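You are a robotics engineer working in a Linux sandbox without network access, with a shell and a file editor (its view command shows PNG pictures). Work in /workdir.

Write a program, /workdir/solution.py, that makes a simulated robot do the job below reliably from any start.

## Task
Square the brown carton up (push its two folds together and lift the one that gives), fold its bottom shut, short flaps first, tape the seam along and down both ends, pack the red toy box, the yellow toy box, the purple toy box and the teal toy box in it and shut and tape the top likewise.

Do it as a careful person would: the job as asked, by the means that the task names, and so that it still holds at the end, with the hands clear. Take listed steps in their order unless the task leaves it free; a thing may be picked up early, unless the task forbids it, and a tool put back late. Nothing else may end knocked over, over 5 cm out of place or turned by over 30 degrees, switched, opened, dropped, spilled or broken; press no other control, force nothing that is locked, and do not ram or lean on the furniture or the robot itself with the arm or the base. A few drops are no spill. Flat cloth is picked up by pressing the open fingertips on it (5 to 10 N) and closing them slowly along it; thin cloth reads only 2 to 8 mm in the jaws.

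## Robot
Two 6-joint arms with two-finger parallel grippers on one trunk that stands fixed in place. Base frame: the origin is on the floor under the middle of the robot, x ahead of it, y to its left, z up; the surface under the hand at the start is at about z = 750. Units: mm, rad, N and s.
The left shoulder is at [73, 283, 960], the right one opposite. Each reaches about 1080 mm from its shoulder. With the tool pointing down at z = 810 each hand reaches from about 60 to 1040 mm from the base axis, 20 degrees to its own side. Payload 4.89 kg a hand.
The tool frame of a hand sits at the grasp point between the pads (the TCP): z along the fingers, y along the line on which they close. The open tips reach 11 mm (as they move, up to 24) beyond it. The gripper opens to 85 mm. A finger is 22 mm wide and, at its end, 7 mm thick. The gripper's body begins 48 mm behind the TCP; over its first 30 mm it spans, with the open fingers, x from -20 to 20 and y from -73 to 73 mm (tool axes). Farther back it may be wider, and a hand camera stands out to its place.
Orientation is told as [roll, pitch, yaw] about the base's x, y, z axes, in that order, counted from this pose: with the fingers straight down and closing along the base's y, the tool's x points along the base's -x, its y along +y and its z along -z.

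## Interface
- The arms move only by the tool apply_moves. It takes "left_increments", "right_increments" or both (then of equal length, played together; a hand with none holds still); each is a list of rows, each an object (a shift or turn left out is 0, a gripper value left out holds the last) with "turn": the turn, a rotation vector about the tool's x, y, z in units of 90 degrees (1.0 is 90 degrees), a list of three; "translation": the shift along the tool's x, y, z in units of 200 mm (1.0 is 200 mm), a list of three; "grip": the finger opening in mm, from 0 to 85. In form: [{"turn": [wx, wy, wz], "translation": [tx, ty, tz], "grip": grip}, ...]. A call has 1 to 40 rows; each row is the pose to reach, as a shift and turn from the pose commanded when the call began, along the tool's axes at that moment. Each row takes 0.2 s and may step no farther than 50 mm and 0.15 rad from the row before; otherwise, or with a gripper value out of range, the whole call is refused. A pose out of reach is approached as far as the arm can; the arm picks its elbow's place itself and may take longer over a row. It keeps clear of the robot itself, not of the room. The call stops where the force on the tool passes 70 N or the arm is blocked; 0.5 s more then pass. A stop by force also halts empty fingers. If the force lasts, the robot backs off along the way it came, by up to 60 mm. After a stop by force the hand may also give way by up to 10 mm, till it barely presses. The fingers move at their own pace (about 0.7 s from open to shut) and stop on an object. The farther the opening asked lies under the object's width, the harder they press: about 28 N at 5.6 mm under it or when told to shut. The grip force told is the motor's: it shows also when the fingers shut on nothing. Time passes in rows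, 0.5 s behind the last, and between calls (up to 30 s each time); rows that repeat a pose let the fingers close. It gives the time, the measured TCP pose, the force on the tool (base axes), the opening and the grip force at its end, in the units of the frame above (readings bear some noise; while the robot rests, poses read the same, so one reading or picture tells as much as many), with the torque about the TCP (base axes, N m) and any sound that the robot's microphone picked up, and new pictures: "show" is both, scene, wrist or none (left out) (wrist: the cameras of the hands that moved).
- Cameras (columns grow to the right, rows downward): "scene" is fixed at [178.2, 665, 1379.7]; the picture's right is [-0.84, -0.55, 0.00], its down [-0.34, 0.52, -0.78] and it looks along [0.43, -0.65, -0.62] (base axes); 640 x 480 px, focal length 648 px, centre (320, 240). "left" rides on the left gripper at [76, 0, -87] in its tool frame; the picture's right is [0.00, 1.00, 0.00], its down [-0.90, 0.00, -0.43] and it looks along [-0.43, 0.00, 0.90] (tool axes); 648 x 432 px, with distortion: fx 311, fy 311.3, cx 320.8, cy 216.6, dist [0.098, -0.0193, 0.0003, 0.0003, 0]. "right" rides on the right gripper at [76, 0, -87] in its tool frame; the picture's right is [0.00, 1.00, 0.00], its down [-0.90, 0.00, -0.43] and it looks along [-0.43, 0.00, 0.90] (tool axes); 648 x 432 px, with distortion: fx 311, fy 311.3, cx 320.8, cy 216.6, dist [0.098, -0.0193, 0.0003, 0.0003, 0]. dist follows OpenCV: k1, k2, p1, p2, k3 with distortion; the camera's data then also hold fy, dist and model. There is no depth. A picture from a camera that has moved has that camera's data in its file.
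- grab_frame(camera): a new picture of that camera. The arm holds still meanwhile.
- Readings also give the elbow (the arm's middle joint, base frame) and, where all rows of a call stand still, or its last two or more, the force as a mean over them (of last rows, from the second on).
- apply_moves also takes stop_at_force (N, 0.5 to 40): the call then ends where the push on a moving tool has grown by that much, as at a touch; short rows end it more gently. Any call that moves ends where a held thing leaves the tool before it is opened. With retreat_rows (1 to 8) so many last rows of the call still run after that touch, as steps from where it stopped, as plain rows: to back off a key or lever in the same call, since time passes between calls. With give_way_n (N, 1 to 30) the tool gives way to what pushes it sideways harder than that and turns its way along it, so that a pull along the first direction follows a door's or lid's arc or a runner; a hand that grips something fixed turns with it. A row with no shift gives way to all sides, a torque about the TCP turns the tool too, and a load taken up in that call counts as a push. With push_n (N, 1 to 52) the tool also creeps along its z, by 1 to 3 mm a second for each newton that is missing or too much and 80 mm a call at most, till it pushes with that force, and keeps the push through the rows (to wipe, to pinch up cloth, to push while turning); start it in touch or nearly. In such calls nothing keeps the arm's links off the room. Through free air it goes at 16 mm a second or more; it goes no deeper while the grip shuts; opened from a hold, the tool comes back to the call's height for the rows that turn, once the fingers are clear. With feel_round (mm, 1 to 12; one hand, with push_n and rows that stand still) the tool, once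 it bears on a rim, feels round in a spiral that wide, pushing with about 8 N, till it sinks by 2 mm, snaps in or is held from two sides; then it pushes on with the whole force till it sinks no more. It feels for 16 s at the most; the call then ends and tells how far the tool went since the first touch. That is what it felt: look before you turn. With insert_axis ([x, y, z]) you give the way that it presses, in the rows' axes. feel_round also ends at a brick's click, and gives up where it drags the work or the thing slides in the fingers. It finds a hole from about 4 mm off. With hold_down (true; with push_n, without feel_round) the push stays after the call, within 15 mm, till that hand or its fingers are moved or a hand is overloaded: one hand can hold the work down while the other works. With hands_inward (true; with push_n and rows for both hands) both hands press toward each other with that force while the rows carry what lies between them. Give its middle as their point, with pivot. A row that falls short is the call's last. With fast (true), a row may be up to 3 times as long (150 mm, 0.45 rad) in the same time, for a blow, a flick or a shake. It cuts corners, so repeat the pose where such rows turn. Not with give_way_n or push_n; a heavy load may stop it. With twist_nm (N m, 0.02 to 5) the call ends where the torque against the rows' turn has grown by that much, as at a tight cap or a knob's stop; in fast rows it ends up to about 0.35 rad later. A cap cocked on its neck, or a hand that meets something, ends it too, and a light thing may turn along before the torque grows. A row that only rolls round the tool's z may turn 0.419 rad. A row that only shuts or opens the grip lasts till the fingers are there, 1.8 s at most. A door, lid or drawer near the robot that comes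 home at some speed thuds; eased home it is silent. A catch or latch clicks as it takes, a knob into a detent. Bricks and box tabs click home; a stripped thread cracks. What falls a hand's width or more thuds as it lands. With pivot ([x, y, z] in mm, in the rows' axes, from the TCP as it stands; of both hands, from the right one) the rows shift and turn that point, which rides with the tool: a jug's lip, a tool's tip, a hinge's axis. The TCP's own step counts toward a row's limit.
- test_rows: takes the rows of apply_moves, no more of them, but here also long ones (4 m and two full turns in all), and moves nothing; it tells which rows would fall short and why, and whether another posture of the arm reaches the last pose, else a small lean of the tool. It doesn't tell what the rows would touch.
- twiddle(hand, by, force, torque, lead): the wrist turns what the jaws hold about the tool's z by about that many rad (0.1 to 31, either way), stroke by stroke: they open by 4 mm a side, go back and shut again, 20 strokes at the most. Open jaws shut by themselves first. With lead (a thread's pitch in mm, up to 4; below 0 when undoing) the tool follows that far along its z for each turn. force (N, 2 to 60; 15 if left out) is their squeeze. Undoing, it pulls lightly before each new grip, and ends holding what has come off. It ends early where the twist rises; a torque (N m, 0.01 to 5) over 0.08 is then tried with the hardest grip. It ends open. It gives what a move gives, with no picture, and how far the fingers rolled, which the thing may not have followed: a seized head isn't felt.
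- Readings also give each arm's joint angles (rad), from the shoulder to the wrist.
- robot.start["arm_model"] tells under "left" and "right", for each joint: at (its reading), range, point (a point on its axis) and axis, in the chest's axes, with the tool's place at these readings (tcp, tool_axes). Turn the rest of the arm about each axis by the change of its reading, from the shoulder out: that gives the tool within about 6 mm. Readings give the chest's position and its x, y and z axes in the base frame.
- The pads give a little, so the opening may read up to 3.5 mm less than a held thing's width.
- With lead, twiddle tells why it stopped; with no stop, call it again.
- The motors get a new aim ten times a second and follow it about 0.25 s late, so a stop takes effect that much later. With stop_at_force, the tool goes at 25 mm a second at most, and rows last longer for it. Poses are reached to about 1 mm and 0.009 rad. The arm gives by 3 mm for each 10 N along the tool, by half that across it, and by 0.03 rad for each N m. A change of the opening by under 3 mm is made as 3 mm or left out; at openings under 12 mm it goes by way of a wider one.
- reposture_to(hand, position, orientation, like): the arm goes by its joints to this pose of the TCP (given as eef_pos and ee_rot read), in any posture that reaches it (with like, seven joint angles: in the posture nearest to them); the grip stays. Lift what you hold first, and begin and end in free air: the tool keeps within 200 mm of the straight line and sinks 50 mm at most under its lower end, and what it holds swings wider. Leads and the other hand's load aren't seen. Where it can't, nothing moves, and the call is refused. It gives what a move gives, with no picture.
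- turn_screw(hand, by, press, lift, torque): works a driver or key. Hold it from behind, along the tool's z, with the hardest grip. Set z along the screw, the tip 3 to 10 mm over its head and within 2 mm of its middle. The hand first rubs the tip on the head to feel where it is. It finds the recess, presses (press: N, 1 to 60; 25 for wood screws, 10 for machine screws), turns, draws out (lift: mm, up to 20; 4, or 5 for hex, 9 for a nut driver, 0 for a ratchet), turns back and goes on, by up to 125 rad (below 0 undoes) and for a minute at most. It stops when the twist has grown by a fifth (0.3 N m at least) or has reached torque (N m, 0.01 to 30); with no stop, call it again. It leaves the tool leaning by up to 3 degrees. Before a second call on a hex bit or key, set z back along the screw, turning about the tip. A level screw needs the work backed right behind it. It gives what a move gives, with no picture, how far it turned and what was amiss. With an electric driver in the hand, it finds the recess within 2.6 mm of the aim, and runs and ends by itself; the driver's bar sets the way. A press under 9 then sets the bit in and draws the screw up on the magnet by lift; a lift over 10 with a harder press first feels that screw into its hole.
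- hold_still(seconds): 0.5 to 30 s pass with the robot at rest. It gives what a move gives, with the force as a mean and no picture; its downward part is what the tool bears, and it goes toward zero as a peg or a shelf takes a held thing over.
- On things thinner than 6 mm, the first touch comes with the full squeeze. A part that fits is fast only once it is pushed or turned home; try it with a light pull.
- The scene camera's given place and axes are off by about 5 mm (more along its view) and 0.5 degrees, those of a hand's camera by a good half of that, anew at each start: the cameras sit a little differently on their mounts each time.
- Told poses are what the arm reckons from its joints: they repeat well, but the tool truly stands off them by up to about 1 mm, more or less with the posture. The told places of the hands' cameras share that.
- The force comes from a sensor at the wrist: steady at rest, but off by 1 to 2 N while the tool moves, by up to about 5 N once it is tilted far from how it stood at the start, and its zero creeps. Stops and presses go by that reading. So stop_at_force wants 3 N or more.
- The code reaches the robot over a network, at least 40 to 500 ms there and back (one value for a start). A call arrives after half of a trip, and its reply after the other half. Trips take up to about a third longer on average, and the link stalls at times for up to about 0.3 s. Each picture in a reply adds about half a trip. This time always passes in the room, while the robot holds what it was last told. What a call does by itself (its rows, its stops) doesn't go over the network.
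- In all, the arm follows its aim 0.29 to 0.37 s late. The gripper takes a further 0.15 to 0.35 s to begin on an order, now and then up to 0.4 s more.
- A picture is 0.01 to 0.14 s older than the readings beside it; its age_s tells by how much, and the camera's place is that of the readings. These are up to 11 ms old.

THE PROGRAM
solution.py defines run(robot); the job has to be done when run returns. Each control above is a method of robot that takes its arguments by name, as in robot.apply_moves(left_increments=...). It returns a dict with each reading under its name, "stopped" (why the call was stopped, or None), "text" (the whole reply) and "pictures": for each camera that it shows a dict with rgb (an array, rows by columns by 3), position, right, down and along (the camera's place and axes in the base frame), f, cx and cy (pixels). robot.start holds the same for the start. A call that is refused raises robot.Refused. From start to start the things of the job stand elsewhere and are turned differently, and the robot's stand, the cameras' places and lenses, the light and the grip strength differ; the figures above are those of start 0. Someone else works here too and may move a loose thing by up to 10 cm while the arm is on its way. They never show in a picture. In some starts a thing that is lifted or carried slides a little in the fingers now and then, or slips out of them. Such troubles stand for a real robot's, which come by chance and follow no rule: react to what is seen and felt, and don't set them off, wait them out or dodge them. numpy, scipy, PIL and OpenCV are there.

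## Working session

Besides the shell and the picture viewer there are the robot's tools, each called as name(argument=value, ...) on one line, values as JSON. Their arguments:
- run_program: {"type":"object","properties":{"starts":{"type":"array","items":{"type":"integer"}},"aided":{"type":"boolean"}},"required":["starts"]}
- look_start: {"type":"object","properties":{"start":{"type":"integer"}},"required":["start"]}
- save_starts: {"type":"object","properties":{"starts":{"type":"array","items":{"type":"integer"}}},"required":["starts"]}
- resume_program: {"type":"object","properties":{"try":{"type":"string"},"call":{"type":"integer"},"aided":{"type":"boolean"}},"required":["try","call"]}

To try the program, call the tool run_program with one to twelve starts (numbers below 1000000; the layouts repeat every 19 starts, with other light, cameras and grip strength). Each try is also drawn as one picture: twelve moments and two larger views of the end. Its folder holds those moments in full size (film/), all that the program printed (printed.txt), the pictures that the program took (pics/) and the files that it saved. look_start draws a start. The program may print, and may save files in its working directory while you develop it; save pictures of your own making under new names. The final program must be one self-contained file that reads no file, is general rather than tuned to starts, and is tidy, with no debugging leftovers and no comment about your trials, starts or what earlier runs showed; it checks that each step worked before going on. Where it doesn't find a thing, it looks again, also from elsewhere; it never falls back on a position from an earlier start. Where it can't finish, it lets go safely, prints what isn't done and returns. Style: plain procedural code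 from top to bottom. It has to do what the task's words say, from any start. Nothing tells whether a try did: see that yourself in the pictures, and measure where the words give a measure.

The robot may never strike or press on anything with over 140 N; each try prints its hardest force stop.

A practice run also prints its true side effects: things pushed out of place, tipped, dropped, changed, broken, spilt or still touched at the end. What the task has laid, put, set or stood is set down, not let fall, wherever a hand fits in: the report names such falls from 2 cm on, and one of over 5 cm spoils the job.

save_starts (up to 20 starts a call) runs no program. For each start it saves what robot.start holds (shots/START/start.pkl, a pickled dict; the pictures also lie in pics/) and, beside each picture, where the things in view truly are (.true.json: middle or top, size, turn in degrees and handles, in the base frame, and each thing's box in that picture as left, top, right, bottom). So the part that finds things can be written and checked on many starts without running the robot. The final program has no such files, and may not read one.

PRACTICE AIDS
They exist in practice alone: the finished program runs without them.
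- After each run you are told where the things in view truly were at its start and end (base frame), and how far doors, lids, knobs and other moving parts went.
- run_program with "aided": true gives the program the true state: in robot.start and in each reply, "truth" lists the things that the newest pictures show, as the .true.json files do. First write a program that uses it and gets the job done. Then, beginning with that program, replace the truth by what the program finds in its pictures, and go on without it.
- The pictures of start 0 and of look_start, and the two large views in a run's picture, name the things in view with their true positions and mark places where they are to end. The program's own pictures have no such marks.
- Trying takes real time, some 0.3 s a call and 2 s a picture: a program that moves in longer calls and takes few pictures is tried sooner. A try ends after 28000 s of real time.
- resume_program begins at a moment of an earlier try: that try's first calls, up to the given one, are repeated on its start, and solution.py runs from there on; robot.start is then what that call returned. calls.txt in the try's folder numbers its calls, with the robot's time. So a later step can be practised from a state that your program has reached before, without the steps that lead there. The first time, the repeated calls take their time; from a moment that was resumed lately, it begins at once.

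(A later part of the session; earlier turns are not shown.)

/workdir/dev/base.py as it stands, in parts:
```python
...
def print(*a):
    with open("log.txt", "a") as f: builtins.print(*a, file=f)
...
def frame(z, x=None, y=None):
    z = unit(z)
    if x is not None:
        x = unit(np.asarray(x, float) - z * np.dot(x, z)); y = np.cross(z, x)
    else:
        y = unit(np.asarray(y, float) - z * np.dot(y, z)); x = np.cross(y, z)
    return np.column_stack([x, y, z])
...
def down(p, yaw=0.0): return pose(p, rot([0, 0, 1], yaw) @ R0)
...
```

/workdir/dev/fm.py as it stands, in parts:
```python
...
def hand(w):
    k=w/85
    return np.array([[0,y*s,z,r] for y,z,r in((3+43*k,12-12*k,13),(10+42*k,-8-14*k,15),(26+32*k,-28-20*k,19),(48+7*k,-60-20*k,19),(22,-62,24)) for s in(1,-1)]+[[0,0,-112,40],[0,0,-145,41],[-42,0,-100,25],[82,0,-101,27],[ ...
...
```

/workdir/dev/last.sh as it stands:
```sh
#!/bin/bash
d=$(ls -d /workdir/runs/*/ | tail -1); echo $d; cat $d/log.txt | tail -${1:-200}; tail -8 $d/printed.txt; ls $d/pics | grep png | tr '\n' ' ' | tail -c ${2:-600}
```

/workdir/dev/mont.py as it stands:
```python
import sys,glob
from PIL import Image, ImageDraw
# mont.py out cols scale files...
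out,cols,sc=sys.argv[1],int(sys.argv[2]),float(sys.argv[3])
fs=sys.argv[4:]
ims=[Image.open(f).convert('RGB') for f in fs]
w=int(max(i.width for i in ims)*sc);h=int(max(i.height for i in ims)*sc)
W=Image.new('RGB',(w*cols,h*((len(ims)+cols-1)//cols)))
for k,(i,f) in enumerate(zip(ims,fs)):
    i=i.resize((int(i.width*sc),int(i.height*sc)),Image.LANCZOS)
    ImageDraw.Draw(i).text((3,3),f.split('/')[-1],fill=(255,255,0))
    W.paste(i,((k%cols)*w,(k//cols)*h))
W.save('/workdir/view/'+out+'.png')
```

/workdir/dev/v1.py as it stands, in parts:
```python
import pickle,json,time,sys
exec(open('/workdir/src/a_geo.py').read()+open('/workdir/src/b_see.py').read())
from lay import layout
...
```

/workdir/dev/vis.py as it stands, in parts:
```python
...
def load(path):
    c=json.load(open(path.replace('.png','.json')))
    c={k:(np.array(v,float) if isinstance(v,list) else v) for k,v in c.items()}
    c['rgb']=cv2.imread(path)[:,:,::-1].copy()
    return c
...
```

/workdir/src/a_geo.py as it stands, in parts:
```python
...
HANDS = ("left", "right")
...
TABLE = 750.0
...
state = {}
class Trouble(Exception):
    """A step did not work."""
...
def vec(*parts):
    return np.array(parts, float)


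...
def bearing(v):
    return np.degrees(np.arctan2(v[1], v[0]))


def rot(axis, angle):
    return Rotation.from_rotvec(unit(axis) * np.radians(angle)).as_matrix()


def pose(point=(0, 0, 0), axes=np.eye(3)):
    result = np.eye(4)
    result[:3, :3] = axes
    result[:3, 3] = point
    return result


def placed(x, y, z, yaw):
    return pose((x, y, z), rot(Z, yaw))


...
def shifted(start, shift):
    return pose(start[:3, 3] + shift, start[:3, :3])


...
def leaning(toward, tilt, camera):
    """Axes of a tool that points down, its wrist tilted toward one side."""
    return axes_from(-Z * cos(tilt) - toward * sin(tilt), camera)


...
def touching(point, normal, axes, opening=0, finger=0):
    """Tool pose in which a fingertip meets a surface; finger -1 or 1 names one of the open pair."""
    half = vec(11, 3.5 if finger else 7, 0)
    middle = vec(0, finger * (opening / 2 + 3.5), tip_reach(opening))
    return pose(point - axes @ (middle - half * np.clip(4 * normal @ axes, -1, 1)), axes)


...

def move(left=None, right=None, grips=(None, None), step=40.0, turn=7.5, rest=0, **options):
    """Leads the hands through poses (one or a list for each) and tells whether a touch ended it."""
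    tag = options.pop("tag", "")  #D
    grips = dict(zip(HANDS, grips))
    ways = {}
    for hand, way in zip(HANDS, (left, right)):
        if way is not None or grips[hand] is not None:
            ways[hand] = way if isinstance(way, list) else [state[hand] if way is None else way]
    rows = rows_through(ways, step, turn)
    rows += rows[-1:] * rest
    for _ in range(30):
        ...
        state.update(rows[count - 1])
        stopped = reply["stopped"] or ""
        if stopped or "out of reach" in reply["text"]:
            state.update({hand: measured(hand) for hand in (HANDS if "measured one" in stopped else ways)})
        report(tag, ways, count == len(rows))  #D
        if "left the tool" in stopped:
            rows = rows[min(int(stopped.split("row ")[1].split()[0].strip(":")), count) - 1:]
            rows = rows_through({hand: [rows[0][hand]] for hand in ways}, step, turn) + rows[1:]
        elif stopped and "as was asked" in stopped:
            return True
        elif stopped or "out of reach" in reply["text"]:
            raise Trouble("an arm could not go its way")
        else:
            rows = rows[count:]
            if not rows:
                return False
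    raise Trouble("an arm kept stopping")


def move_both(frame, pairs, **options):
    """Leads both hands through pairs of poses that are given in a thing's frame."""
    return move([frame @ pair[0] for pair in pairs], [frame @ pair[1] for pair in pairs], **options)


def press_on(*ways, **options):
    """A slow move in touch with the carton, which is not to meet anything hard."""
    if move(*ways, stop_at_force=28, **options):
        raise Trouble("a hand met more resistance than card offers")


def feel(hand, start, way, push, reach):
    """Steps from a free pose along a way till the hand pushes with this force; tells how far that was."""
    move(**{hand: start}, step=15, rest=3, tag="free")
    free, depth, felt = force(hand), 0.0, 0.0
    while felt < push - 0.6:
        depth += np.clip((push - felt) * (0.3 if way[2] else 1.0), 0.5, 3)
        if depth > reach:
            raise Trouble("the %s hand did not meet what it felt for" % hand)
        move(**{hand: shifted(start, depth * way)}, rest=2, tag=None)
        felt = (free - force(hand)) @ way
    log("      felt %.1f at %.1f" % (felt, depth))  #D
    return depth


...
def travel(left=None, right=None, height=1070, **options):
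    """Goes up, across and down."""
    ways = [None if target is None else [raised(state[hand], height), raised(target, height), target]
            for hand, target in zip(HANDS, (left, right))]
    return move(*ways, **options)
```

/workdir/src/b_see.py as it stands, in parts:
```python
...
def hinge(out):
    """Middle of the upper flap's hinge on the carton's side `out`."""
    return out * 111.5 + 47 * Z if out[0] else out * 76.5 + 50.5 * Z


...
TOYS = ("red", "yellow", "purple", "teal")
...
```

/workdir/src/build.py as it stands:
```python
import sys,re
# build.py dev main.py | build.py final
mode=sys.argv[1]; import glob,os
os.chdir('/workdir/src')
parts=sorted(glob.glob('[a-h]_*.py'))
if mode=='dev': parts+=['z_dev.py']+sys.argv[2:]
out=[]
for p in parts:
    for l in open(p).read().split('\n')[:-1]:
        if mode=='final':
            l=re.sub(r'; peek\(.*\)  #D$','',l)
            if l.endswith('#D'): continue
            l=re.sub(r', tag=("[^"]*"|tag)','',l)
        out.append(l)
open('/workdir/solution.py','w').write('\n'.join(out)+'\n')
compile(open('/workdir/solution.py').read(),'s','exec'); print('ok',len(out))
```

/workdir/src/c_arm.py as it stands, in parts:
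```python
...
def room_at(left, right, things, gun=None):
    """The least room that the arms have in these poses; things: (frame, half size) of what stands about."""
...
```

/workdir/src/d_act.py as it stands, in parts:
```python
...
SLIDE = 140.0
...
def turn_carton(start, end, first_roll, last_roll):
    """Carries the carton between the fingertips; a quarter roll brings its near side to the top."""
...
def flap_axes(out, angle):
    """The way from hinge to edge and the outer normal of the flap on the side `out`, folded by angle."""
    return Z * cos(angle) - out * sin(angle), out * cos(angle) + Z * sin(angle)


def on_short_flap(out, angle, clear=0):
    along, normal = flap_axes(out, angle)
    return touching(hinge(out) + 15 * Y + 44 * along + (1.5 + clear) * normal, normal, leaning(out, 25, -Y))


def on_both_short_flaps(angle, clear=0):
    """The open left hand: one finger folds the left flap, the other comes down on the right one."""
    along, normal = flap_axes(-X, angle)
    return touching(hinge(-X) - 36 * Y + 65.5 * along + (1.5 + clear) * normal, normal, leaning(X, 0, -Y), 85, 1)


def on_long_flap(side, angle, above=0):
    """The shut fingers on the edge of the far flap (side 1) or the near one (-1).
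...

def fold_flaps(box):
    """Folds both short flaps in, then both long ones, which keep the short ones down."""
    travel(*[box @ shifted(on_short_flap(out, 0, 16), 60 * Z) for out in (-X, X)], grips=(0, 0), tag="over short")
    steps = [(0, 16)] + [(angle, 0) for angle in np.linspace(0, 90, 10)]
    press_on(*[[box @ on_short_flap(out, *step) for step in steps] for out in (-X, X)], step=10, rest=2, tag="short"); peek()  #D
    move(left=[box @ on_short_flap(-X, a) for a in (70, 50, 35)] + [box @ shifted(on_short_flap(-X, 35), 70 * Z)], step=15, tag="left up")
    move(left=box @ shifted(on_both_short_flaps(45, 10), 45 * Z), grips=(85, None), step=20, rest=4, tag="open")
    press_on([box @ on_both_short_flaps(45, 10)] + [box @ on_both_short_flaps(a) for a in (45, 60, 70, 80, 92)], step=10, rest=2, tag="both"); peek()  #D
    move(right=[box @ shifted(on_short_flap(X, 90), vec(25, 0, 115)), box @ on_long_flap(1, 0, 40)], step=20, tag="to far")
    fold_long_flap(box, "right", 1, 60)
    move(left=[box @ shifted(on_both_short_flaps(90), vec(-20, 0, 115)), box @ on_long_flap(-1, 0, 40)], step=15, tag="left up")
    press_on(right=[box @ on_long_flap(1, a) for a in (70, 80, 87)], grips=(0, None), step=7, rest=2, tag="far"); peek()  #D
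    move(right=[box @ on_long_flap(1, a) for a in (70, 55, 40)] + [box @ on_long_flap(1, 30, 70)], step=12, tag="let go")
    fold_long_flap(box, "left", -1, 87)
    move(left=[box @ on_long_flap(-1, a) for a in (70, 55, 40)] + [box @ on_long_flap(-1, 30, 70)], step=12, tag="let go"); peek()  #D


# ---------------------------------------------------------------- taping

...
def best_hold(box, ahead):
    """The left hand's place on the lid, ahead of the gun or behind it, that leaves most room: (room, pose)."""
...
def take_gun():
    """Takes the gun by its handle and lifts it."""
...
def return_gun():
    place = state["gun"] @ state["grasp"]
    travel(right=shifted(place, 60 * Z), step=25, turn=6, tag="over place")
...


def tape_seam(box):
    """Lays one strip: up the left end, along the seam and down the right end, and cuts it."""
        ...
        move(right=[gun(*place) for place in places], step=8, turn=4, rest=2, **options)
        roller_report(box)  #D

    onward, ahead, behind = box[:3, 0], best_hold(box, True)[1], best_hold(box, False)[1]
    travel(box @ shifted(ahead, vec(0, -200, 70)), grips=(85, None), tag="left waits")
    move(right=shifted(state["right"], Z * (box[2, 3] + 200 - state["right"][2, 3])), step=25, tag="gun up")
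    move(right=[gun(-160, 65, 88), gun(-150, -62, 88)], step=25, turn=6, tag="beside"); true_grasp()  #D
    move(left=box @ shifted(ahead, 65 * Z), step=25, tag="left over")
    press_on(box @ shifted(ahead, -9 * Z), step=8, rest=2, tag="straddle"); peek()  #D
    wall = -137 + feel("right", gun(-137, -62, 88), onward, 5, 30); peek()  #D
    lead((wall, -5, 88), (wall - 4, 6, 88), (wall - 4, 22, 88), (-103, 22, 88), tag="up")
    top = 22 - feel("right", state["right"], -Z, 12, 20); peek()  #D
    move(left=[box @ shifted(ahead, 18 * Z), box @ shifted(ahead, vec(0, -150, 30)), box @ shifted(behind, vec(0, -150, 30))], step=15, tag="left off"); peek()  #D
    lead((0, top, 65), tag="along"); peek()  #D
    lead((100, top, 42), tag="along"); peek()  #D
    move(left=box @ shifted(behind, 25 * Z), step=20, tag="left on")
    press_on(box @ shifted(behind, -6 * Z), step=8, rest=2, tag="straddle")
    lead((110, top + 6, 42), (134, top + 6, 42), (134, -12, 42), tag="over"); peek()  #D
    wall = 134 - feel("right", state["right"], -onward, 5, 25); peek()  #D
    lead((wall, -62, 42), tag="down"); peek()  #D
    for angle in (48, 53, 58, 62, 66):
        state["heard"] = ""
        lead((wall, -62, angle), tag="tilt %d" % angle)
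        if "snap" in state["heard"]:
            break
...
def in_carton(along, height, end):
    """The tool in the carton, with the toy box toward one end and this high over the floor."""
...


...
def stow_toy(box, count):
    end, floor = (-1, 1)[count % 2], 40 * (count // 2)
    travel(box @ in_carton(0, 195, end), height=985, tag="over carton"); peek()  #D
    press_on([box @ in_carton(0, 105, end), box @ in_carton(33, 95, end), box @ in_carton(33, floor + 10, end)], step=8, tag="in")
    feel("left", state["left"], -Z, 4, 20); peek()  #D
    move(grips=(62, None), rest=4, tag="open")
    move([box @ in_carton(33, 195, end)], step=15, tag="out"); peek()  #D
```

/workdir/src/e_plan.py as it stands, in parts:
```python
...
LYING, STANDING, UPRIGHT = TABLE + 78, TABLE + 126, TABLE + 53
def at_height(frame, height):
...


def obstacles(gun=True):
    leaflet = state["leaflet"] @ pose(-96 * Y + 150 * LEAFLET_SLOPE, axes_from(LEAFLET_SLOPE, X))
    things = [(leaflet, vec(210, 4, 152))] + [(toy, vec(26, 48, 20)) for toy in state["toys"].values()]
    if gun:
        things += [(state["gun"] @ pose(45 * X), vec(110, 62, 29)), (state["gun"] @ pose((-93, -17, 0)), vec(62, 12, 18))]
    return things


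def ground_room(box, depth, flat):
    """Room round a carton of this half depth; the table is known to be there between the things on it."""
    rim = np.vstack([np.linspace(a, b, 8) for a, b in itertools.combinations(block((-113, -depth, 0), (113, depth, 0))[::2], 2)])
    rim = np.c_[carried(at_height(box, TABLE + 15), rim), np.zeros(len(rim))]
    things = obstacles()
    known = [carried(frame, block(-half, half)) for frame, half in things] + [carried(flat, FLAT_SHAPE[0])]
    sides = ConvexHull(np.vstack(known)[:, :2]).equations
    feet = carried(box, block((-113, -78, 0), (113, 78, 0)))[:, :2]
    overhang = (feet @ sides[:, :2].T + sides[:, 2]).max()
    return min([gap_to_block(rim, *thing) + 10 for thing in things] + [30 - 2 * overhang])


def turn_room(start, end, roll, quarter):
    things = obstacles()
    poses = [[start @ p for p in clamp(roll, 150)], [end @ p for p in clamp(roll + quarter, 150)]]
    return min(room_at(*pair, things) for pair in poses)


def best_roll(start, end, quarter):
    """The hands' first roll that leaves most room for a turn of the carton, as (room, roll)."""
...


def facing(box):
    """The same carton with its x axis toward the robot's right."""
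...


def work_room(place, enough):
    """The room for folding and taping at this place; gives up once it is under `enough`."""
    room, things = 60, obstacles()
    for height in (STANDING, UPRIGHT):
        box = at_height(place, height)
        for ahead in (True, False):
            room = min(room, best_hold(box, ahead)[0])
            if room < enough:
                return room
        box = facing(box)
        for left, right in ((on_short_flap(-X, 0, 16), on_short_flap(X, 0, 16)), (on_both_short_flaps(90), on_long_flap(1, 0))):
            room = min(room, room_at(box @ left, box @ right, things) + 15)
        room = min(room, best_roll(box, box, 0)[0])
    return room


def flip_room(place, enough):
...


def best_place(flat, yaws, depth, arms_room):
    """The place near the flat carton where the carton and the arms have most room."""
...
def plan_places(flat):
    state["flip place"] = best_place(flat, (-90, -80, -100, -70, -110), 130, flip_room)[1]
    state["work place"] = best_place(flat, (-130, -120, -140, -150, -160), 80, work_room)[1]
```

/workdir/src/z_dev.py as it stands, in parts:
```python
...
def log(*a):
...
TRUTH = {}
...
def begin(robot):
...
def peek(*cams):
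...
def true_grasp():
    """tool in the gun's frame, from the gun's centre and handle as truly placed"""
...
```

resume_program(try="042_start1", call=212, aided=true)

```text
start 1: the program crashed; ended at 353 s after 1 calls; force stops 0; side effects: none; picture: runs/045_start1/film.png
truly, at the start (base frame, mm): brown carton middle [487.0, -160.0, 752.0], turned -90.0 degrees; red toy box middle [440.0, 224.0, 770.0], turned -95.0 degrees; brown carton inside top [442.0, -160.0, 828.0], turned -90.0 degrees; yellow toy box middle [604.0, 19.0, 770.0], turned 106.0 degrees; purple toy box middle [596.0, 206.0, 770.0], turned 90.0 degrees; teal toy box middle [382.0, 90.0, 770.0], turned 116.0 degrees; leaflet middle [821.0, -235.0, 883.0], turned -90.0 degrees; brown carton back top flap middle [576.0, -310.0, 761.0], turned to 0.0 degrees (shut 90.0, open 0.0); brown carton back wall middle [487.0, -310.0, 761.0], turned to 178.0 degrees (shut 90.0, open 0.0); brown carton front top flap middle [576.0, -160.0, 752.0], turned to 0.0 degrees (shut 90.0, open 0.0); brown carton left top flap middle [572.0, -125.0, 758.0], turned to 0.0 degrees (shut 90.0, open 0.0); brown carton back bottom flap middle [398.0, -310.0, 761.0], turned to 0.0 degrees (shut 90.0, open 0.0); brown carton left wall middle [487.0, -125.0, 758.0], turned to 2.0 degrees (shut 90.0, open 0.0); red tape gun middle [516.0, -571.0, 779.0], turned 10.0 degrees; brown carton front bottom flap middle [398.0, -160.0, 752.0], turned to 0.0 degrees (shut 90.0, open 0.0); brown carton left bottom flap middle [402.0, -125.0, 758.0], turned to 0.0 degrees (shut 90.0, open 0.0)
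truly, at the end (base frame, mm): brown carton middle [411.0, -213.0, 876.0], turned -119.0 degrees; red toy box middle [440.0, 224.0, 770.0], turned -95.0 degrees; brown carton inside top [479.0, -251.0, 921.0], turned -119.0 degrees; yellow toy box middle [604.0, 19.0, 770.0], turned 106.0 degrees; purple toy box middle [596.0, 206.0, 770.0], turned 90.0 degrees; teal toy box middle [382.0, 90.0, 770.0], turned 116.0 degrees; brown carton left wall middle [533.0, -153.0, 876.0], turned to 89.5 degrees (shut 90.0, open 0.0); brown carton left bottom flap middle [514.0, -187.0, 923.0], turned to 89.7 degrees (shut 90.0, open 0.0); brown carton right bottom flap middle [443.0, -316.0, 923.0], turned to 89.7 degrees (shut 90.0, open 0.0); brown carton right wall middle [424.0, -349.0, 876.0], turned to 89.5 degrees (shut 90.0, open 0.0); brown carton left top flap middle [533.0, -153.0, 792.0], turned to 0.0 degrees (shut 90.0, open 0.0); brown carton front bottom flap middle [445.0, -232.0, 927.0], turned to 90.0 degrees (shut 90.0, open 0.0); brown carton back bottom flap middle [512.0, -270.0, 927.0], turned to 89.9 degrees (shut 90.0, open 0.0); brown carton right top flap middle [424.0, -349.0, 792.0], turned to -0.0 degrees (shut 90.0, open 0.0); brown carton back wall middle [545.0, -289.0, 876.0], turned to 90.5 degrees (shut 90.0, open 0.0); brown carton front top flap middle [412.0, -214.0, 788.0], turned to 1.8 degrees (shut 90.0, open 0.0)
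truly, parts that move: brown carton back top flap turns from 90 (shut) to 0 (open) degrees: 0 at the start, 0 to 0.3 on the way, 0.3 at the end; brown carton back wall turns from 90 (shut) to 0 (open) degrees: 178 at the start, 90.5 to 178 on the way, 90.5 at the end; brown carton front top flap turns from 90 (shut) to 0 (open) degrees: 0 at the start, 0 to 1.8 on the way, 1.8 at the end; brown carton left top flap turns from 90 (shut) to 0 (open) degrees: 0 at the start, 0 to 0 on the way, 0 at the end; brown carton back bottom flap turns from 90 (shut) to 0 (open) degrees: 0 at the start, 0 to 89.9 on the way, 89.9 at the end; brown carton left wall turns from 90 (shut) to 0 (open) degrees: 2 at the start, 2 to 89.5 on the way, 89.5 at the end; brown carton front bottom flap turns from 90 (shut) to 0 (open) degrees: 0 at the start, 0 to 90 on the way, 90 at the end; brown carton left bottom flap turns from 90 (shut) to 0 (open) degrees: 0 at the start, 0 to 89.7 on the way, 89.7 at the end
Traceback (most recent call last):
  File "solution.py", line 908, in run
    turn_carton(box, F, r[1], r[1] + 90)
    ~~~~~~~~~~~^^^^^^^^^^^^^^^^^^^^^^^^^
  File "solution.py", line 561, in turn_carton
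    travel(*[start @ shifted(p, 60 * Z) for p in clamp(first_roll, 150)], grips=(0, 0), tag="beside")
    ~~~~~~^^^^^^^^^^^^^^^^^^^^^^^^^^^^^^^^^^^^^^^^^^^^^^^^^^^^^^^^^^^^^^^^^^^^^^^^^^^^^^^^^^^^^^^^^^^
  File "solution.py", line 215, in travel
    return move(*ways, **options)
  File "solution.py", line 174, in move
    raise Trouble("an arm could not go its way")
<run_path>.Trouble: an arm could not go its way
```

```bash
cd /workdir; dev/last.sh
```

```text
/workdir/runs/045_start1/
(np.float64(-24.77614721915046), -25)
#1 t353 beside | L 557,-98,946 F-0.2,-2.4,1.1 w0 | R 390,-400,978 F-1.9,-0.2,-0.5 w0 TXT right hand out of reach, approached as far as the arm can: row 14 (row 14: the arm would meet the robot's body; short by 31.0 mm and 0.0 rad)
  File "solution.py", line 561, in turn_carton
    travel(*[start @ shifted(p, 60 * Z) for p in clamp(first_roll, 150)], grips=(0, 0), tag="beside")
    ~~~~~~^^^^^^^^^^^^^^^^^^^^^^^^^^^^^^^^^^^^^^^^^^^^^^^^^^^^^^^^^^^^^^^^^^^^^^^^^^^^^^^^^^^^^^^^^^^
  File "solution.py", line 215, in travel
    return move(*ways, **options)
  File "solution.py", line 174, in move
    raise Trouble("an arm could not go its way")
<run_path>.Trouble: an arm could not go its way
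255_right.png 
```

```bash
cd /workdir/src; python3 - <<'E'
s=open('e_plan.py').read()
s=s.replace('''def turn_room(start, end, roll, quarter):
    things = obstacles()''','''def turn_room(start, end, roll, quarter):
    things = obstacles()''')
s=s.replace('''    things = [(leaflet, vec(210, 4, 152))] + [''','''    things = [(pose((600, 0, TABLE - 50)), vec(330, 900, 50)), (leaflet, vec(210, 4, 152))] + [''')
s=s.replace('''    things = obstacles()
    known =''','''    things = obstacles()[1:]
    known =''')
s=s.replace('''(-90, -80, -100, -70, -110), 130''','''(-90, -80, -100, -70, -110, -55, -40), 130''').replace('''(-130, -120, -140, -150, -160), 80''','''(-130, -120, -140, -110, 150, 135, 165), 80''')
open('e_plan.py','w').write(s)
E
cd ../dev; cat > p7.py <<'E'
import pickle,time,glob,sys
exec(''.join(open(f).read() for f in sorted(glob.glob('/workdir/src/[a-e]_*.py'))))
L=pickle.load(open('/workdir/dev/layouts.pkl','rb'))
G={2:(516,-671),3:(1016,-428),5:(466,-521),6:(466,-471),8:(416,-521),9:(416,-521),11:(516,-521),12:(466,-421),14:(566,-671),15:(516,-621),17:(566,-621),18:(466,-521)}
def setup(k):
    l=L[k]; state.update(leaflet=l['leaflet'],toys={c:l[c] for c in TOYS},gun=placed(*G[k],779,55 if k==3 else 10) if k in G else l['gun']); return l['flat']
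f=lambda r:'%.0f@%.0f,%.0f,%.0f'%(r[0],*r[1][:2,3],bearing(r[1][:3,0]))
if __name__=='__main__':
  for k in range(int(sys.argv[1]),19,2):
    flat=setup(k); t0=time.time()
    F=best_place(flat,(-90,-80,-100,-70,-110,-55,-40),130,flip_room); W=best_place(flat,(-130,-120,-140,-110,150,135,165),80,work_room)
    tube=at_height(flat@pose((-185+SLIDE+105-50,0,0)),LYING)
    flip_room(F[1],F[0]+.01); whyf=state['why']
    work_room(W[1],W[0]+.01); why=state['why']
    print(k,'flat',f((0,flat)),'F',f(F),whyf,'g%.0f'%ground_room(F[1],130,flat),'W',f(W),why,'g%.0f'%ground_room(W[1],80,flat),'first %.0f %d'%best_roll(tube,at_height(F[1],STANDING),90),'or %.0f %d'%best_roll(tube,at_height(F[1],LYING),0),'carry %.0f %d'%best_roll(at_height(F[1],UPRIGHT),facing(at_height(W[1],UPRIGHT)),0),'%.0fs'%(time.time()-t0),flush=True)
E
(OMP_NUM_THREADS=1 python3 p7.py 0 > /tmp/a.txt &  OMP_NUM_THREADS=1 python3 p7.py 1 > /tmp/b.txt; wait); sort -n /tmp/a.txt /tmp/b.txt
```

```text
0 flat 0@514,-285,-95 F 24@454,-225,-90 thing6 g41 W 40@534,-265,135 Lmast g90 first 9 -45 or 9 45 carry 28 0 11s
1 flat 0@487,-235,-90 F 36@487,-155,-90 thing5 g36 W 40@507,-255,135 Lmast g85 first 26 -25 or 28 0 carry 42 0 8s
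2 flat 0@475,-345,-82 F 24@535,-285,-70 thing4 g27 W 28@495,-265,135 Relbow g85 first 24 -25 or 25 0 carry 26 0 12s
3 flat 0@794,-224,-75 F 17@674,-184,-70 thing3 g38 W 7@634,-164,135 thing4 g21 first 15 -45 or 33 -30 carry 7 -30 23s
4 flat 0@402,-214,-56 F 16@322,-174,-70 thing2 g37 W 27@482,-254,135 thing6 g30 first 24 -25 or 25 0 carry 24 -15 16s
5 flat 0@468,-220,-71 F 20@448,-120,-80 thing5 g20 W 26@468,-260,-120 Lmast g55 first 11 -35 or 11 45 carry 19 15 9s
6 flat 0@507,-129,-92 F 20@467,-109,-70 thing3 g33 W 26@507,-229,135 thing0 g41 first 24 -35 or 26 0 carry 29 -15 12s
7 flat 0@481,-172,-74 F 32@461,-112,-70 thing6 g36 W 26@501,-232,135 thing6 g39 first 9 -35 or 10 45 carry 26 -15 10s
8 flat 0@387,-178,-89 F 39@407,-118,-70 thing4 g41 W 24@427,-258,-120 Relbow g67 first 3 -25 or 30 0 carry 24 15 12s
9 flat 0@386,-133,-97 F 42@406,-113,-70 thing0 g68 W 37@506,-253,135 thing0 g48 first -43 -25 or 48 30 carry 29 0 16s
10 flat 0@361,-245,-82 F 22@421,-205,-70 thing6 g22 W 6@361,-105,-110 Rmast g6 first 24 -25 or 26 0 carry 25 45 20s
11 flat 0@585,-183,-81 F 20@545,-43,-80 thing5 g20 W 40@545,-203,135 thing0 g78 first 24 -25 or 25 0 carry 22 -15 9s
12 flat 0@461,-99,-69 F 21@461,-59,-70 thing6 g23 W 25@421,-199,-120 Rown g25 first 24 -25 or 25 0 carry 26 30 14s
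13 flat 0@421,-139,-80 F 22@441,-159,-55 thing6 g70 W 34@501,-159,150 thing1 g45 first 24 -25 or 25 0 carry 19 -15 16s
14 flat 0@537,-335,-90 F 31@537,-295,-90 thing0 g46 W 23@557,-295,135 thing2 g51 first 26 -25 or 28 0 carry 23 0 9s
15 flat 0@540,-320,-55 F 28@500,-240,-55 thing3 g33 W 40@520,-260,135 Lmast g52 first 22 -35 or 25 -30 carry 40 15 11s
16 flat 0@794,-213,-41 F 16@734,-153,-80 thing5 g19 W -2@634,-153,150 thing2 g-2 first -30 -55 or -55 -30 carry 18 -15 22s
17 flat 0@495,-306,-96 F 30@595,-246,-100 thing0 g32 W 40@535,-266,135 Lmast g60 first 32 -45 or 32 -30 carry 42 -15 8s
18 flat 0@432,-182,-101 F 38@392,-162,-70 thing6 g38 W 31@492,-242,135 Rroll g55 first -15 -25 or 27 45 carry 33 -15 11s
```

```bash
cd /workdir/dev; cat > p11.py <<'E'
import sys
from p7 import *
for k in map(int,sys.argv[1].split(',')):
  flat=setup(k)
  for yaw in map(int,sys.argv[2].split(',')):
    print(k,'yaw',yaw,'   cols y',list(range(-300,-99,40)))
    for x in range(600,841,40):
        row=[]
        for y in range(-300,-99,40):
            P=placed(x,y,TABLE,yaw); g=ground_room(P,80,flat)
            if g<0: row.append('g%-4.0f       '%g); continue
            # find the limiting reason
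            worst=[99,'']
            import p7
            orig=p7.room_at
            def spy(*a):
                r=orig(*a); spy.l.append((r,p7.state['why'])); return r
            spy.l=[]; p7.room_at=spy
            r=work_room(P,-999); p7.room_at=orig
            why=[w for v,w in spy.l if abs(v-r)<1e-6 or abs(v+15-r)<1e-6]
            row.append('%3.0f %-8s'%(min(r,g),why[0] if why and r<g else 'g'))
        print(x,' '.join(row))
E
OMP_NUM_THREADS=1 python3 p11.py 16 135,150,165,180 > /tmp/a.txt & OMP_NUM_THREADS=1 python3 p11.py 3 135,150,165 >/tmp/b.txt; wait; cat /tmp/a.txt /tmp/b.txt
```

```text
16 yaw 135    cols y [-300, -260, -220, -180, -140, -100]
600 g-202        g-143        g-84         g-25         g-5          g-5         
640 g-148        g-89         g-30         g-5          g-5          g-5         
680 g-94         g-35         -35 Lfar     -28 Rfar     g-5          g-5         
720 g-40         -88 Lfar     -70 Lfar     -64 Rfar     -75 Rfar     -88 Rfar    
760 -141 Lfar     -122 Lfar     -105 Lfar     -100 Rfar     -111 Rfar     -124 Rfar    
800 -175 Lfar     -157 Lfar     -141 Lfar     -137 Rfar     -147 Rfar     -159 Rfar    
840 -210 Lfar     -193 Lfar     -177 Lfar     -173 Rfar     -184 Rfar     -196 Rfar    
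16 yaw 150    cols y [-300, -260, -220, -180, -140, -100]
600 g-237        g-178        g-119        g-60         g-3          g-5         
640 g-183        g-124        g-65         g-6          g-0          g-5         
680 g-129        g-70         g-11         -32 Rfar     g-5          g-5         
720 g-75         g-16         -55 Rfar     -67 Rfar     -81 Rfar     -97 Rfar    
760 g-21         -79 Rfar     -90 Rfar     -103 Rfar     -116 Rfar     -131 Rfar    
800 -128 Lfar     -119 Rfar     -127 Rfar     -139 Rfar     -152 Rfar     -166 Rfar    
840 -164 Rfar     -158 Rfar     -163 Rfar     -175 Rfar     -187 Rfar     -202 Rfar    
16 yaw 165    cols y [-300, -260, -220, -180, -140, -100]
600 g-279        g-220        g-160        g-101        g-42         g-5         
640 g-225        g-166        g-107        g-47         g-5          g-5         
680 g-171        g-112        g-53         -57 Rfar     -59 Rfar     g-5         
720 g-117        g-58         -96 Rfar     -97 Rfar     -99 Rfar     g-4         
760 g-63         g-4          -136 Rfar     -136 Rfar     -138 Rfar     -142 Rfar    
800 g-9          -176 Rfar     -176 Rfar     -176 Rfar     -178 Rfar     -181 Rfar    
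840 -218 Rfar     -216 Rfar     -215 Rfar     -216 Rfar     -218 Rfar     -221 Rfar    
16 yaw 180    cols y [-300, -260, -220, -180, -140, -100]
600 g-304        g-245        g-186        g-126        g-67         g-8         
640 g-250        g-191        g-132        g-73         g-13         g-5         
680 g-196        g-137        g-78         g-19         g-3          g-1         
720 g-142        g-83         g-24         -145 Rfar     -151 Rfar     -158 Rfar    
760 g-88         g-29         -180 Rfar     -184 Rfar     -190 Rfar     -197 Rfar    
800 g-34         -217 Rfar     -220 Rfar     -224 Rfar     -229 Rfar     -236 Rfar    
840 -254 Rfar     -257 Rfar     -259 Rfar     -263 Rfar     -269 Rfar     -275 Rfar    
3 yaw 135    cols y [-300, -260, -220, -180, -140, -100]
600 g-194        g-147        g-100        g-52         g-5            0 thing4  
640 g-130        g-82         g-35           8 Rfar      -5 Rfar     g-5         
680 g-65         g-18         -35 Lfar     -28 Rfar     g-5          g-5         
720 g-0          -88 Lfar     -70 Lfar     -64 Rfar     g-0          g-5         
760 -141 Lfar     -122 Lfar     -105 Lfar     -100 Rfar     -111 Rfar     g-5         
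800 -175 Lfar     -157 Lfar     -141 Lfar     -137 Rfar     -147 Rfar     -159 Rfar    
840 -210 Lfar     -193 Lfar     -177 Lfar     -173 Rfar     -184 Rfar     -196 Rfar    
3 yaw 150    cols y [-300, -260, -220, -180, -140, -100]
600 g-239        g-192        g-145        g-98         g-50         g-3         
640 g-175        g-128        g-80         g-33         -13 Rfar     -29 Rfar    
680 g-110        g-63         g-16         -32 Rfar     -47 Rfar     g-5         
720 g-46         -46 Lfar     -55 Rfar     -67 Rfar     g-0          g-5         
760 -101 Lfar     -79 Rfar     -90 Rfar     -103 Rfar     -116 Rfar     g-5         
800 -128 Lfar     -119 Rfar     -127 Rfar     -139 Rfar     -152 Rfar     -166 Rfar    
840 -164 Rfar     -158 Rfar     -163 Rfar     -175 Rfar     -187 Rfar     -202 Rfar    
3 yaw 165    cols y [-300, -260, -220, -180, -140, -100]
600 g-269        g-221        g-174        g-127        g-80         g-32        
640 g-204        g-157        g-110        g-62         g-15         g-0         
680 g-139        g-92         g-45         -57 Rfar     -59 Rfar     g-5         
720 g-75         g-28         -96 Rfar     -97 Rfar     -99 Rfar     g-5         
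760 g-10         -137 Rfar     -136 Rfar     -136 Rfar     -138 Rfar     g-5         
800 -179 Rfar     -176 Rfar     -176 Rfar     -176 Rfar     -178 Rfar     g-5         
840 -218 Rfar     -216 Rfar     -215 Rfar     -216 Rfar     -218 Rfar     -221 Rfar    
```

```bash
cd /workdir; python3 dev/mont.py a 2 0.8 shots/16/pics/000_scene.png shots/3/pics/000_scene.png shots/16/pics/000_right.png shots/10/pics/000_scene.png
```

```text
(no output)
```

View /workdir/view/a.png

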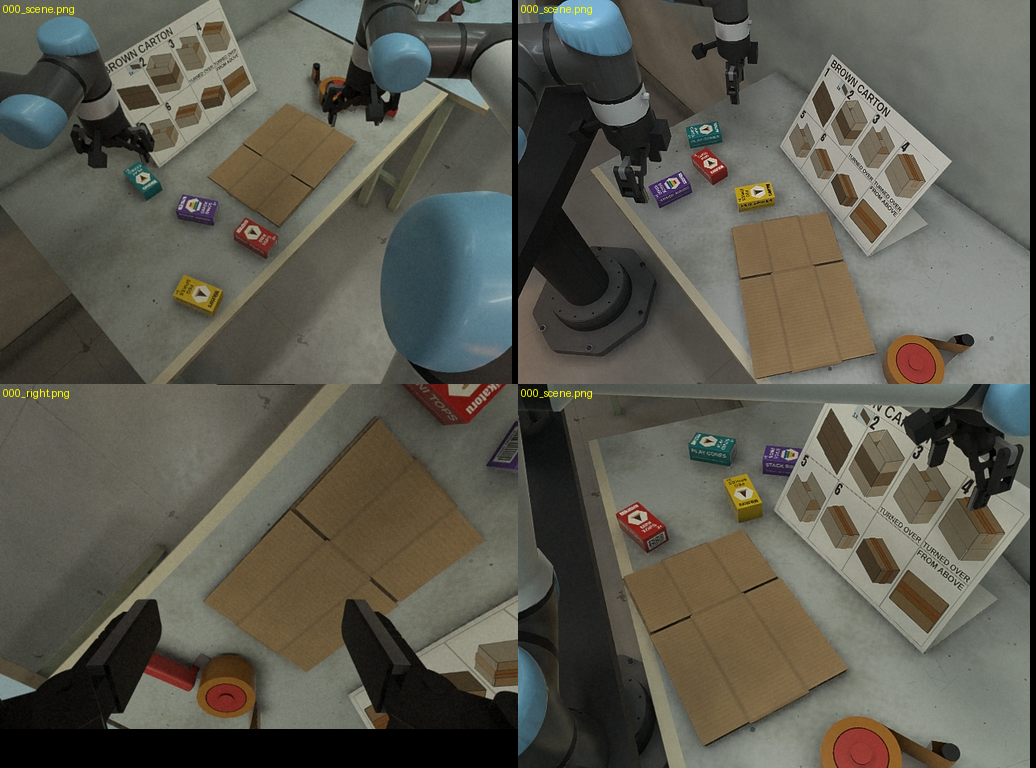

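```bash
cd /workdir/dev; cat > p12.py <<'E'
import sys
import p7
from p7 import *
def parts(P,height,toys=True):
    keep=state['toys']
    if not toys: state['toys']={}
    box=at_height(P,height); out={}
    out['ahead']=best_hold(box,True)[0]; out['behind']=best_hold(box,False)[0]
    b=facing(box); things=obstacles()
    out['short']=room_at(b@on_short_flap(-X,0,16),b@on_short_flap(X,0,16),things)+15
    out['long']=room_at(b@on_both_short_flaps(90),b@on_long_flap(1,0),things)+15
    state['toys']=keep
    out['clamp']=best_roll(b,b,0)[0]
    return out
for k in map(int,sys.argv[1].split(',')):
  flat=setup(k); res=[]
  for yaw in (120,135,150,165,-120,-140):
    for x in range(int(flat[0,3])-200,int(flat[0,3])+161,20):
        for y in range(int(flat[1,3])-160,int(flat[1,3])+161,20):
            P=placed(x,y,TABLE,yaw); g=ground_room(P,80,flat)
            if g<0 or x>760: continue
            a=parts(P,STANDING)
            if min(a.values())<-45: continue
            b=parts(P,UPRIGHT,False)
            res.append((min(g,*[v for n,v in list(a.items())+list(b.items()) if n!='clamp']),x,y,yaw,g,a,b))
  res.sort(key=lambda r:-r[0])
  for r in res[:8]: print(k,'%.0f %d %d %d g%.0f'%r[:5],*[' '.join('%s%.0f'%(n[:2],v) for n,v in d.items())+' |' for d in r[5:]])
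E
OMP_NUM_THREADS=1 python3 p12.py 16,10 > /tmp/a.txt & OMP_NUM_THREADS=1 python3 p12.py 3 >/tmp/b.txt; wait; cat /tmp/a.txt /tmp/b.txt
```

```text
16 -18 673 -193 135 g8 ah113 be-18 sh80 lo-18 cl60 | ah40 be-1 sh104 lo7 cl11 |
16 -22 673 -193 150 g17 ah113 be52 sh38 lo-22 cl13 | ah40 be40 sh61 lo3 cl9 |
16 -26 673 -213 135 g19 ah113 be-26 sh81 lo-13 cl60 | ah40 be-9 sh105 lo12 cl4 |
16 -29 673 -173 150 g8 ah113 be52 sh35 lo-29 cl15 | ah40 be40 sh58 lo-4 cl18 |
16 -33 693 -213 150 g17 ah113 be32 sh21 lo-33 cl-8 | ah40 be40 sh44 lo-8 cl1 |
16 -36 693 -193 135 g24 ah113 be-35 sh62 lo-36 cl60 | ah40 be-19 sh85 lo-12 cl18 |
16 -39 693 -193 150 g36 ah113 be40 sh19 lo-39 cl-6 | ah40 be40 sh42 lo-15 cl3 |
16 -41 693 -173 135 g12 ah113 be-27 sh60 lo-41 cl60 | ah40 be-10 sh84 lo-17 cl25 |
10 26 400 -205 -120 g43 ah26 be46 sh47 lo65 cl4 | ah26 be40 sh47 lo65 cl-15 |
10 26 400 -165 -120 g34 ah26 be48 sh102 lo65 cl7 | ah26 be40 sh43 lo65 cl3 |
10 26 420 -225 -120 g30 ah26 be64 sh49 lo65 cl4 | ah26 be40 sh61 lo65 cl-19 |
10 26 400 -185 -120 g38 ah26 be46 sh74 lo65 cl5 | ah26 be40 sh46 lo65 cl-10 |
10 26 420 -205 -120 g26 ah26 be69 sh67 lo65 cl-2 | ah26 be40 sh57 lo65 cl-15 |
10 26 420 -245 -120 g35 ah26 be63 sh36 lo65 cl5 | ah26 be40 sh54 lo65 cl-20 |
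10 25 400 -225 -120 g47 ah25 be49 sh25 lo65 cl-12 | ah25 be40 sh33 lo65 cl-9 |
10 23 420 -265 -120 g39 ah23 be63 sh29 lo65 cl-3 | ah23 be40 sh52 lo65 cl-18 |
3 14 594 -104 135 g14 ah110 be43 sh144 lo22 cl60 | ah40 be40 sh163 lo48 cl4 |
3 13 614 -144 135 g13 ah113 be52 sh131 lo19 cl60 | ah40 be40 sh157 lo45 cl2 |
3 12 614 -124 135 g13 ah113 be52 sh129 lo12 cl60 | ah40 be40 sh154 lo38 cl2 |
3 8 634 -164 135 g21 ah113 be28 sh115 lo8 cl60 | ah40 be40 sh140 lo34 cl6 |
3 5 614 -104 135 g7 ah110 be48 sh126 lo5 cl60 | ah40 be40 sh151 lo31 cl2 |
3 5 594 -84 135 g5 ah102 be39 sh141 lo15 cl60 | ah40 be39 sh163 lo40 cl4 |
3 4 594 -124 135 g4 ah113 be48 sh147 lo30 cl60 | ah40 be40 sh163 lo56 cl2 |
3 2 634 -144 135 g15 ah113 be36 sh113 lo2 cl60 | ah40 be40 sh138 lo27 cl2 |
```

```bash
cd /workdir/src; python3 - <<'E'
s=open('d_act.py').read()
a=s.index('def on_both_short_flaps'); b=s.index('# ---------------------------------------------------------------- taping')
new='''def on_both_short_flaps(out, angle, clear=0):
    """An open hand: one finger folds the flap on the side `out`, the other comes down on the opposite one."""
    along, normal = flap_axes(out, angle)
    return touching(hinge(out) - 36 * Y + 65.5 * along + (1.5 + clear) * normal, normal, leaning(X, 0, -Y), 85, -out[0])


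def on_long_flap(out, side, angle, above=0):
    """Shut fingers that come from the end `out`, on the edge of the far flap (side 1) or the near one (-1).

    Bearing down there, they keep the light carton from sliding.
    """
    along, normal = flap_axes(side * Y, angle)
    point = hinge(side * Y) + 45 * out + 75 * along + 1.5 * normal + above * Z
    return touching(point, flap_axes(side * Y, 65)[1], rot(X, -25 * side) @ leaning(out, 22, -Y))


def near_end(box):
    """The end of a facing carton that is nearer to the robot's middle, and so to the other hand."""
    return X if box[0, 0] > 0 else -X


def fold_long_flap(box, out, side, last_angle):
    """Finds a flap's edge by touch and folds the flap in."""
    above = 9 - feel(hand_at(out), box @ on_long_flap(out, side, 0, 9), -Z, 6, 19)
    way = [on_long_flap(out, side, a, np.interp(a, (20, 60), (above, 0))) for a in np.linspace(0, last_angle, 14)]
    move_at(box, out, way, step=7, rest=2, gently=True, tag="fold"); peek()  #D


def fold_flaps(box):
    """Folds both short flaps in, then both long ones, which keep the short ones down."""
    travel(*[box @ shifted(on_short_flap(out, 0, 16), 60 * Z) for out in (-X, X)], grips=(0, 0), tag="over short")
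    steps = [(0, 16)] + [(angle, 0) for angle in np.linspace(0, 90, 10)]
    move_both(box, [[on_short_flap(out, *step) for out in (-X, X)] for step in steps], step=10, rest=2, gently=True, tag="short"); peek()  #D
    out = near_end(box)
    move_at(box, out, [on_short_flap(out, a) for a in (70, 50, 35)] + [shifted(on_short_flap(out, 35), 70 * Z)], step=15, tag="up")
    move_at(box, out, [shifted(on_both_short_flaps(out, 45, 10), 45 * Z)], grip=85, step=20, rest=4, tag="open")
    way = [on_both_short_flaps(out, 45, 10)] + [on_both_short_flaps(out, a) for a in (45, 60, 70, 80, 92)]
    move_at(box, out, way, step=10, rest=2, gently=True, tag="both"); peek()  #D
    move_at(box, -out, [shifted(on_short_flap(-out, 90), 115 * Z - 25 * out), on_long_flap(-out, 1, 0, 40)], step=20, tag="to far")
    fold_long_flap(box, -out, 1, 60)
    move_at(box, out, [shifted(on_both_short_flaps(out, 90), 115 * Z + 20 * out)], step=15, tag="up")
    move_at(box, out, [on_long_flap(out, -1, 0, 40)], grip=0, step=15, tag="to near")
    move_at(box, -out, [on_long_flap(-out, 1, a) for a in (70, 80, 87)], step=7, rest=2, gently=True, tag="far"); peek()  #D
    let_go_of_flap(box, -out, 1)
    fold_long_flap(box, out, -1, 87)
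    let_go_of_flap(box, out, -1); peek()  #D


'''
new=new.replace('''def fold_flaps(box):''','''def let_go_of_flap(box, out, side):
    way = [on_long_flap(out, side, a) for a in (70, 55, 40)] + [on_long_flap(out, side, 30, 70)]
    move_at(box, out, way, step=12, tag="let go")


def fold_flaps(box):''')
new=new.replace('"""The end of a facing carton that is nearer to the robot\'s middle, and so to the other hand."""','"""The end whose hand has the longer way to the far flap, and so takes the near one."""')
s=s[:a]+new+s[b:]
s=s.replace('press_on(box @ shifted(ahead, -9 * Z), step=8, rest=2,','move(box @ shifted(ahead, -9 * Z), step=8, rest=2, gently=True,')
s=s.replace('press_on(box @ shifted(behind, -6 * Z), step=8, rest=2,','move(box @ shifted(behind, -6 * Z), step=8, rest=2, gently=True,')
s=s.replace('press_on([box @ in_carton(0, 105, end), box @ in_carton(33, 95, end), box @ in_carton(33, floor + 10, end)], step=8,','move([box @ in_carton(0, 105, end), box @ in_carton(33, 95, end), box @ in_carton(33, floor + 10, end)], step=8, gently=True,')
open('d_act.py','w').write(s)

s=open('a_geo.py').read()
a=s.index('def press_on'); b=s.index('def feel')
s=s[:a]+'''def hand_at(out):
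    return "right" if out[0] > 0 else "left"


def move_at(box, out, way, grip=None, **options):
    """Leads the hand at one end of the carton through poses in the carton's frame."""
    grips = [grip if hand == hand_at(out) else None for hand in HANDS]
    move(**{hand_at(out): [box @ p for p in way]}, grips=grips, **options)


'''+s[b:]
s=s.replace('''rest=0, **options):
    """Leads the hands through poses (one or a list for each) and tells whether a touch ended it."""
''','''rest=0, gently=False, **options):
    """Leads the hands through poses, one or a list for each; gently: they are not to meet anything hard."""
    if gently:
        options["stop_at_force"] = 28
''')
s=s.replace('''        elif stopped and "as was asked" in stopped:
            return True
        elif stopped or "out of reach" in reply["text"]:
            raise Trouble("an arm could not go its way")''','''        elif stopped or "out of reach" in reply["text"]:
            raise Trouble("an arm could not go its way")''').replace('''            if not rows:
                return False''','''            if not rows:
                return''').replace('    return move([frame','    move([frame').replace('    return move(*ways','    move(*ways')
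open('a_geo.py','w').write(s)

s=open('e_plan.py').read()
s=s.replace('''        for left, right in ((on_short_flap(-X, 0, 16), on_short_flap(X, 0, 16)), (on_both_short_flaps(90), on_long_flap(1, 0))):
            room = min(room, room_at(box @ left, box @ right, things) + 15)
''','''        out = near_end(box)
        pairs = [(on_short_flap(out, 0, 16), on_short_flap(-out, 0, 16)), (on_both_short_flaps(out, 90), on_long_flap(-out, 1, 0)),
                 (on_long_flap(out, -1, 0, 40), on_long_flap(-out, 1, 87))]
        for pair in pairs:
            left, right = pair if out[0] < 0 else pair[::-1]
            room = min(room, room_at(box @ left, box @ right, things))
''')
open('e_plan.py','w').write(s)
E
cd ../dev; cat > p13.py <<'E'
import sys
from p7 import *
for k in range(int(sys.argv[1]),19,2):
    flat=setup(k); out=''
    for yaws in ((135,150),(-120,-130)):
        W=best_place(flat,yaws,80,work_room)
        work_room(W[1],W[0]+.01); out+=' W %s %s g%.0f'%(f(W),state['why'],ground_room(W[1],80,flat))
    print(k,out,flush=True)
E
(OMP_NUM_THREADS=1 python3 p13.py 0 > /tmp/a.txt &  OMP_NUM_THREADS=1 python3 p13.py 1 > /tmp/b.txt; wait); sort -n /tmp/a.txt /tmp/b.txt
```

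```text
0  W 40@534,-265,135 Lmast g90 W 26@494,-265,-120 arms g35
1  W 40@507,-255,135 Lmast g85 W 26@487,-255,-120 arms g58
2  W 28@495,-265,135 Relbow g85 W 26@475,-345,-130 Lfar g35
3  W 15@654,-144,150 thing4 g24 W -90@634,-184,-130 arms g-70
4  W 27@482,-254,135 thing6 g30 W 26@422,-214,-120 arms g103
5  W 14@468,-260,135 thing6 g46 W 26@468,-260,-120 Lmast g55
6  W 26@507,-229,135 thing0 g41 W 26@467,-169,-120 arms g82
7  W 26@501,-232,135 thing6 g39 W 26@461,-232,-120 arms g46
8  W 18@467,-258,135 thing6 g32 W 24@427,-258,-120 Relbow g67
9  W 37@506,-253,135 thing0 g48 W 26@406,-153,-120 arms g95
10  W 6@401,-265,135 Rroll g67 W 2@381,-165,-120 Rown g49
11  W 40@545,-203,135 thing0 g78 W 25@505,-303,-130 Relbow g25
12  W 19@521,-179,135 Rroll g38 W 25@421,-199,-120 Rown g25
13  W 34@501,-159,150 thing1 g45 W 26@441,-159,-120 arms g113
14  W 23@557,-295,135 thing2 g51 W 11@537,-335,-130 Lfar g16
15  W 40@520,-260,135 Lmast g52 W 26@500,-320,-130 arms g84
16  W 0@674,-193,150 thing2 g18 W -87@634,-193,-130 arms g-65
17  W 40@535,-266,135 Lmast g60 W 26@495,-266,-120 arms g47
18  W 31@492,-242,135 Rroll g55 W 26@472,-182,-120 arms g77
```

```bash
cd /workdir/src; cat >> z_dev.py <<'E'
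def true_frame(expected):
    """the carton as it truly stands, from the walls seen"""
    n0 = state["robot"].n; keep = state.get("peek", True); state["peek"] = True; peek(); state["peek"] = keep
    W = {n.split()[2]: np.array(t["centre"]) for n, t in TRUTH.items() if n.endswith("wall") and t["at"] > n0}
    if "left" in W and "right" in W: c = (W["left"] + W["right"]) / 2; yaw = bearing(W["right"] - W["left"])
    else: log("no truth", W); return expected
    e = bearing(expected[:3, 0]); yaw = e + (yaw - e + 90) % 180 - 90
    log("      box", c, "%.1f" % yaw, "expected", expected[:3, 3], "%.1f" % e)
    return placed(c[0], c[1], expected[2, 3], yaw)
def turn_to(start, end):
    q = 0 if abs(start[2, 3] - end[2, 3]) < 1 else 90
    start, end = facing(start), facing(end)
    room, roll = best_roll(start, end, q); log("room", room, roll)
    turn_carton(start, end, roll, roll + q)
    return true_frame(end)
E
cat > t4.py <<'E'
def run(robot):
    begin(robot)
    state.update(leaflet=placed(821,-235,750,-90), gun=placed(516,-571,779,10), toys={c: placed(x,y,770,a) for c,(x,y,a) in zip(TOYS,((440,224,-95),(604,19,106),(596,206,90),(382,90,116)))})
    state["peek"] = False
    F = placed(487, -155, LYING, -90); W = placed(507, -255, STANDING, 135)
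    box = true_frame(placed(488.5, -295, LYING, -90))
    log(best_roll(box, facing(W), 90))
    box = turn_to(box, W)
    fold_flaps(box)
    box = true_frame(W)
    take_gun(); state["grasp"] = true_grasp()
    state["peek"] = True
    tape_seam(box)
    return_gun()
    box = true_frame(W)
E
python3 build.py dev t4.py
```

```text
ok 952
```

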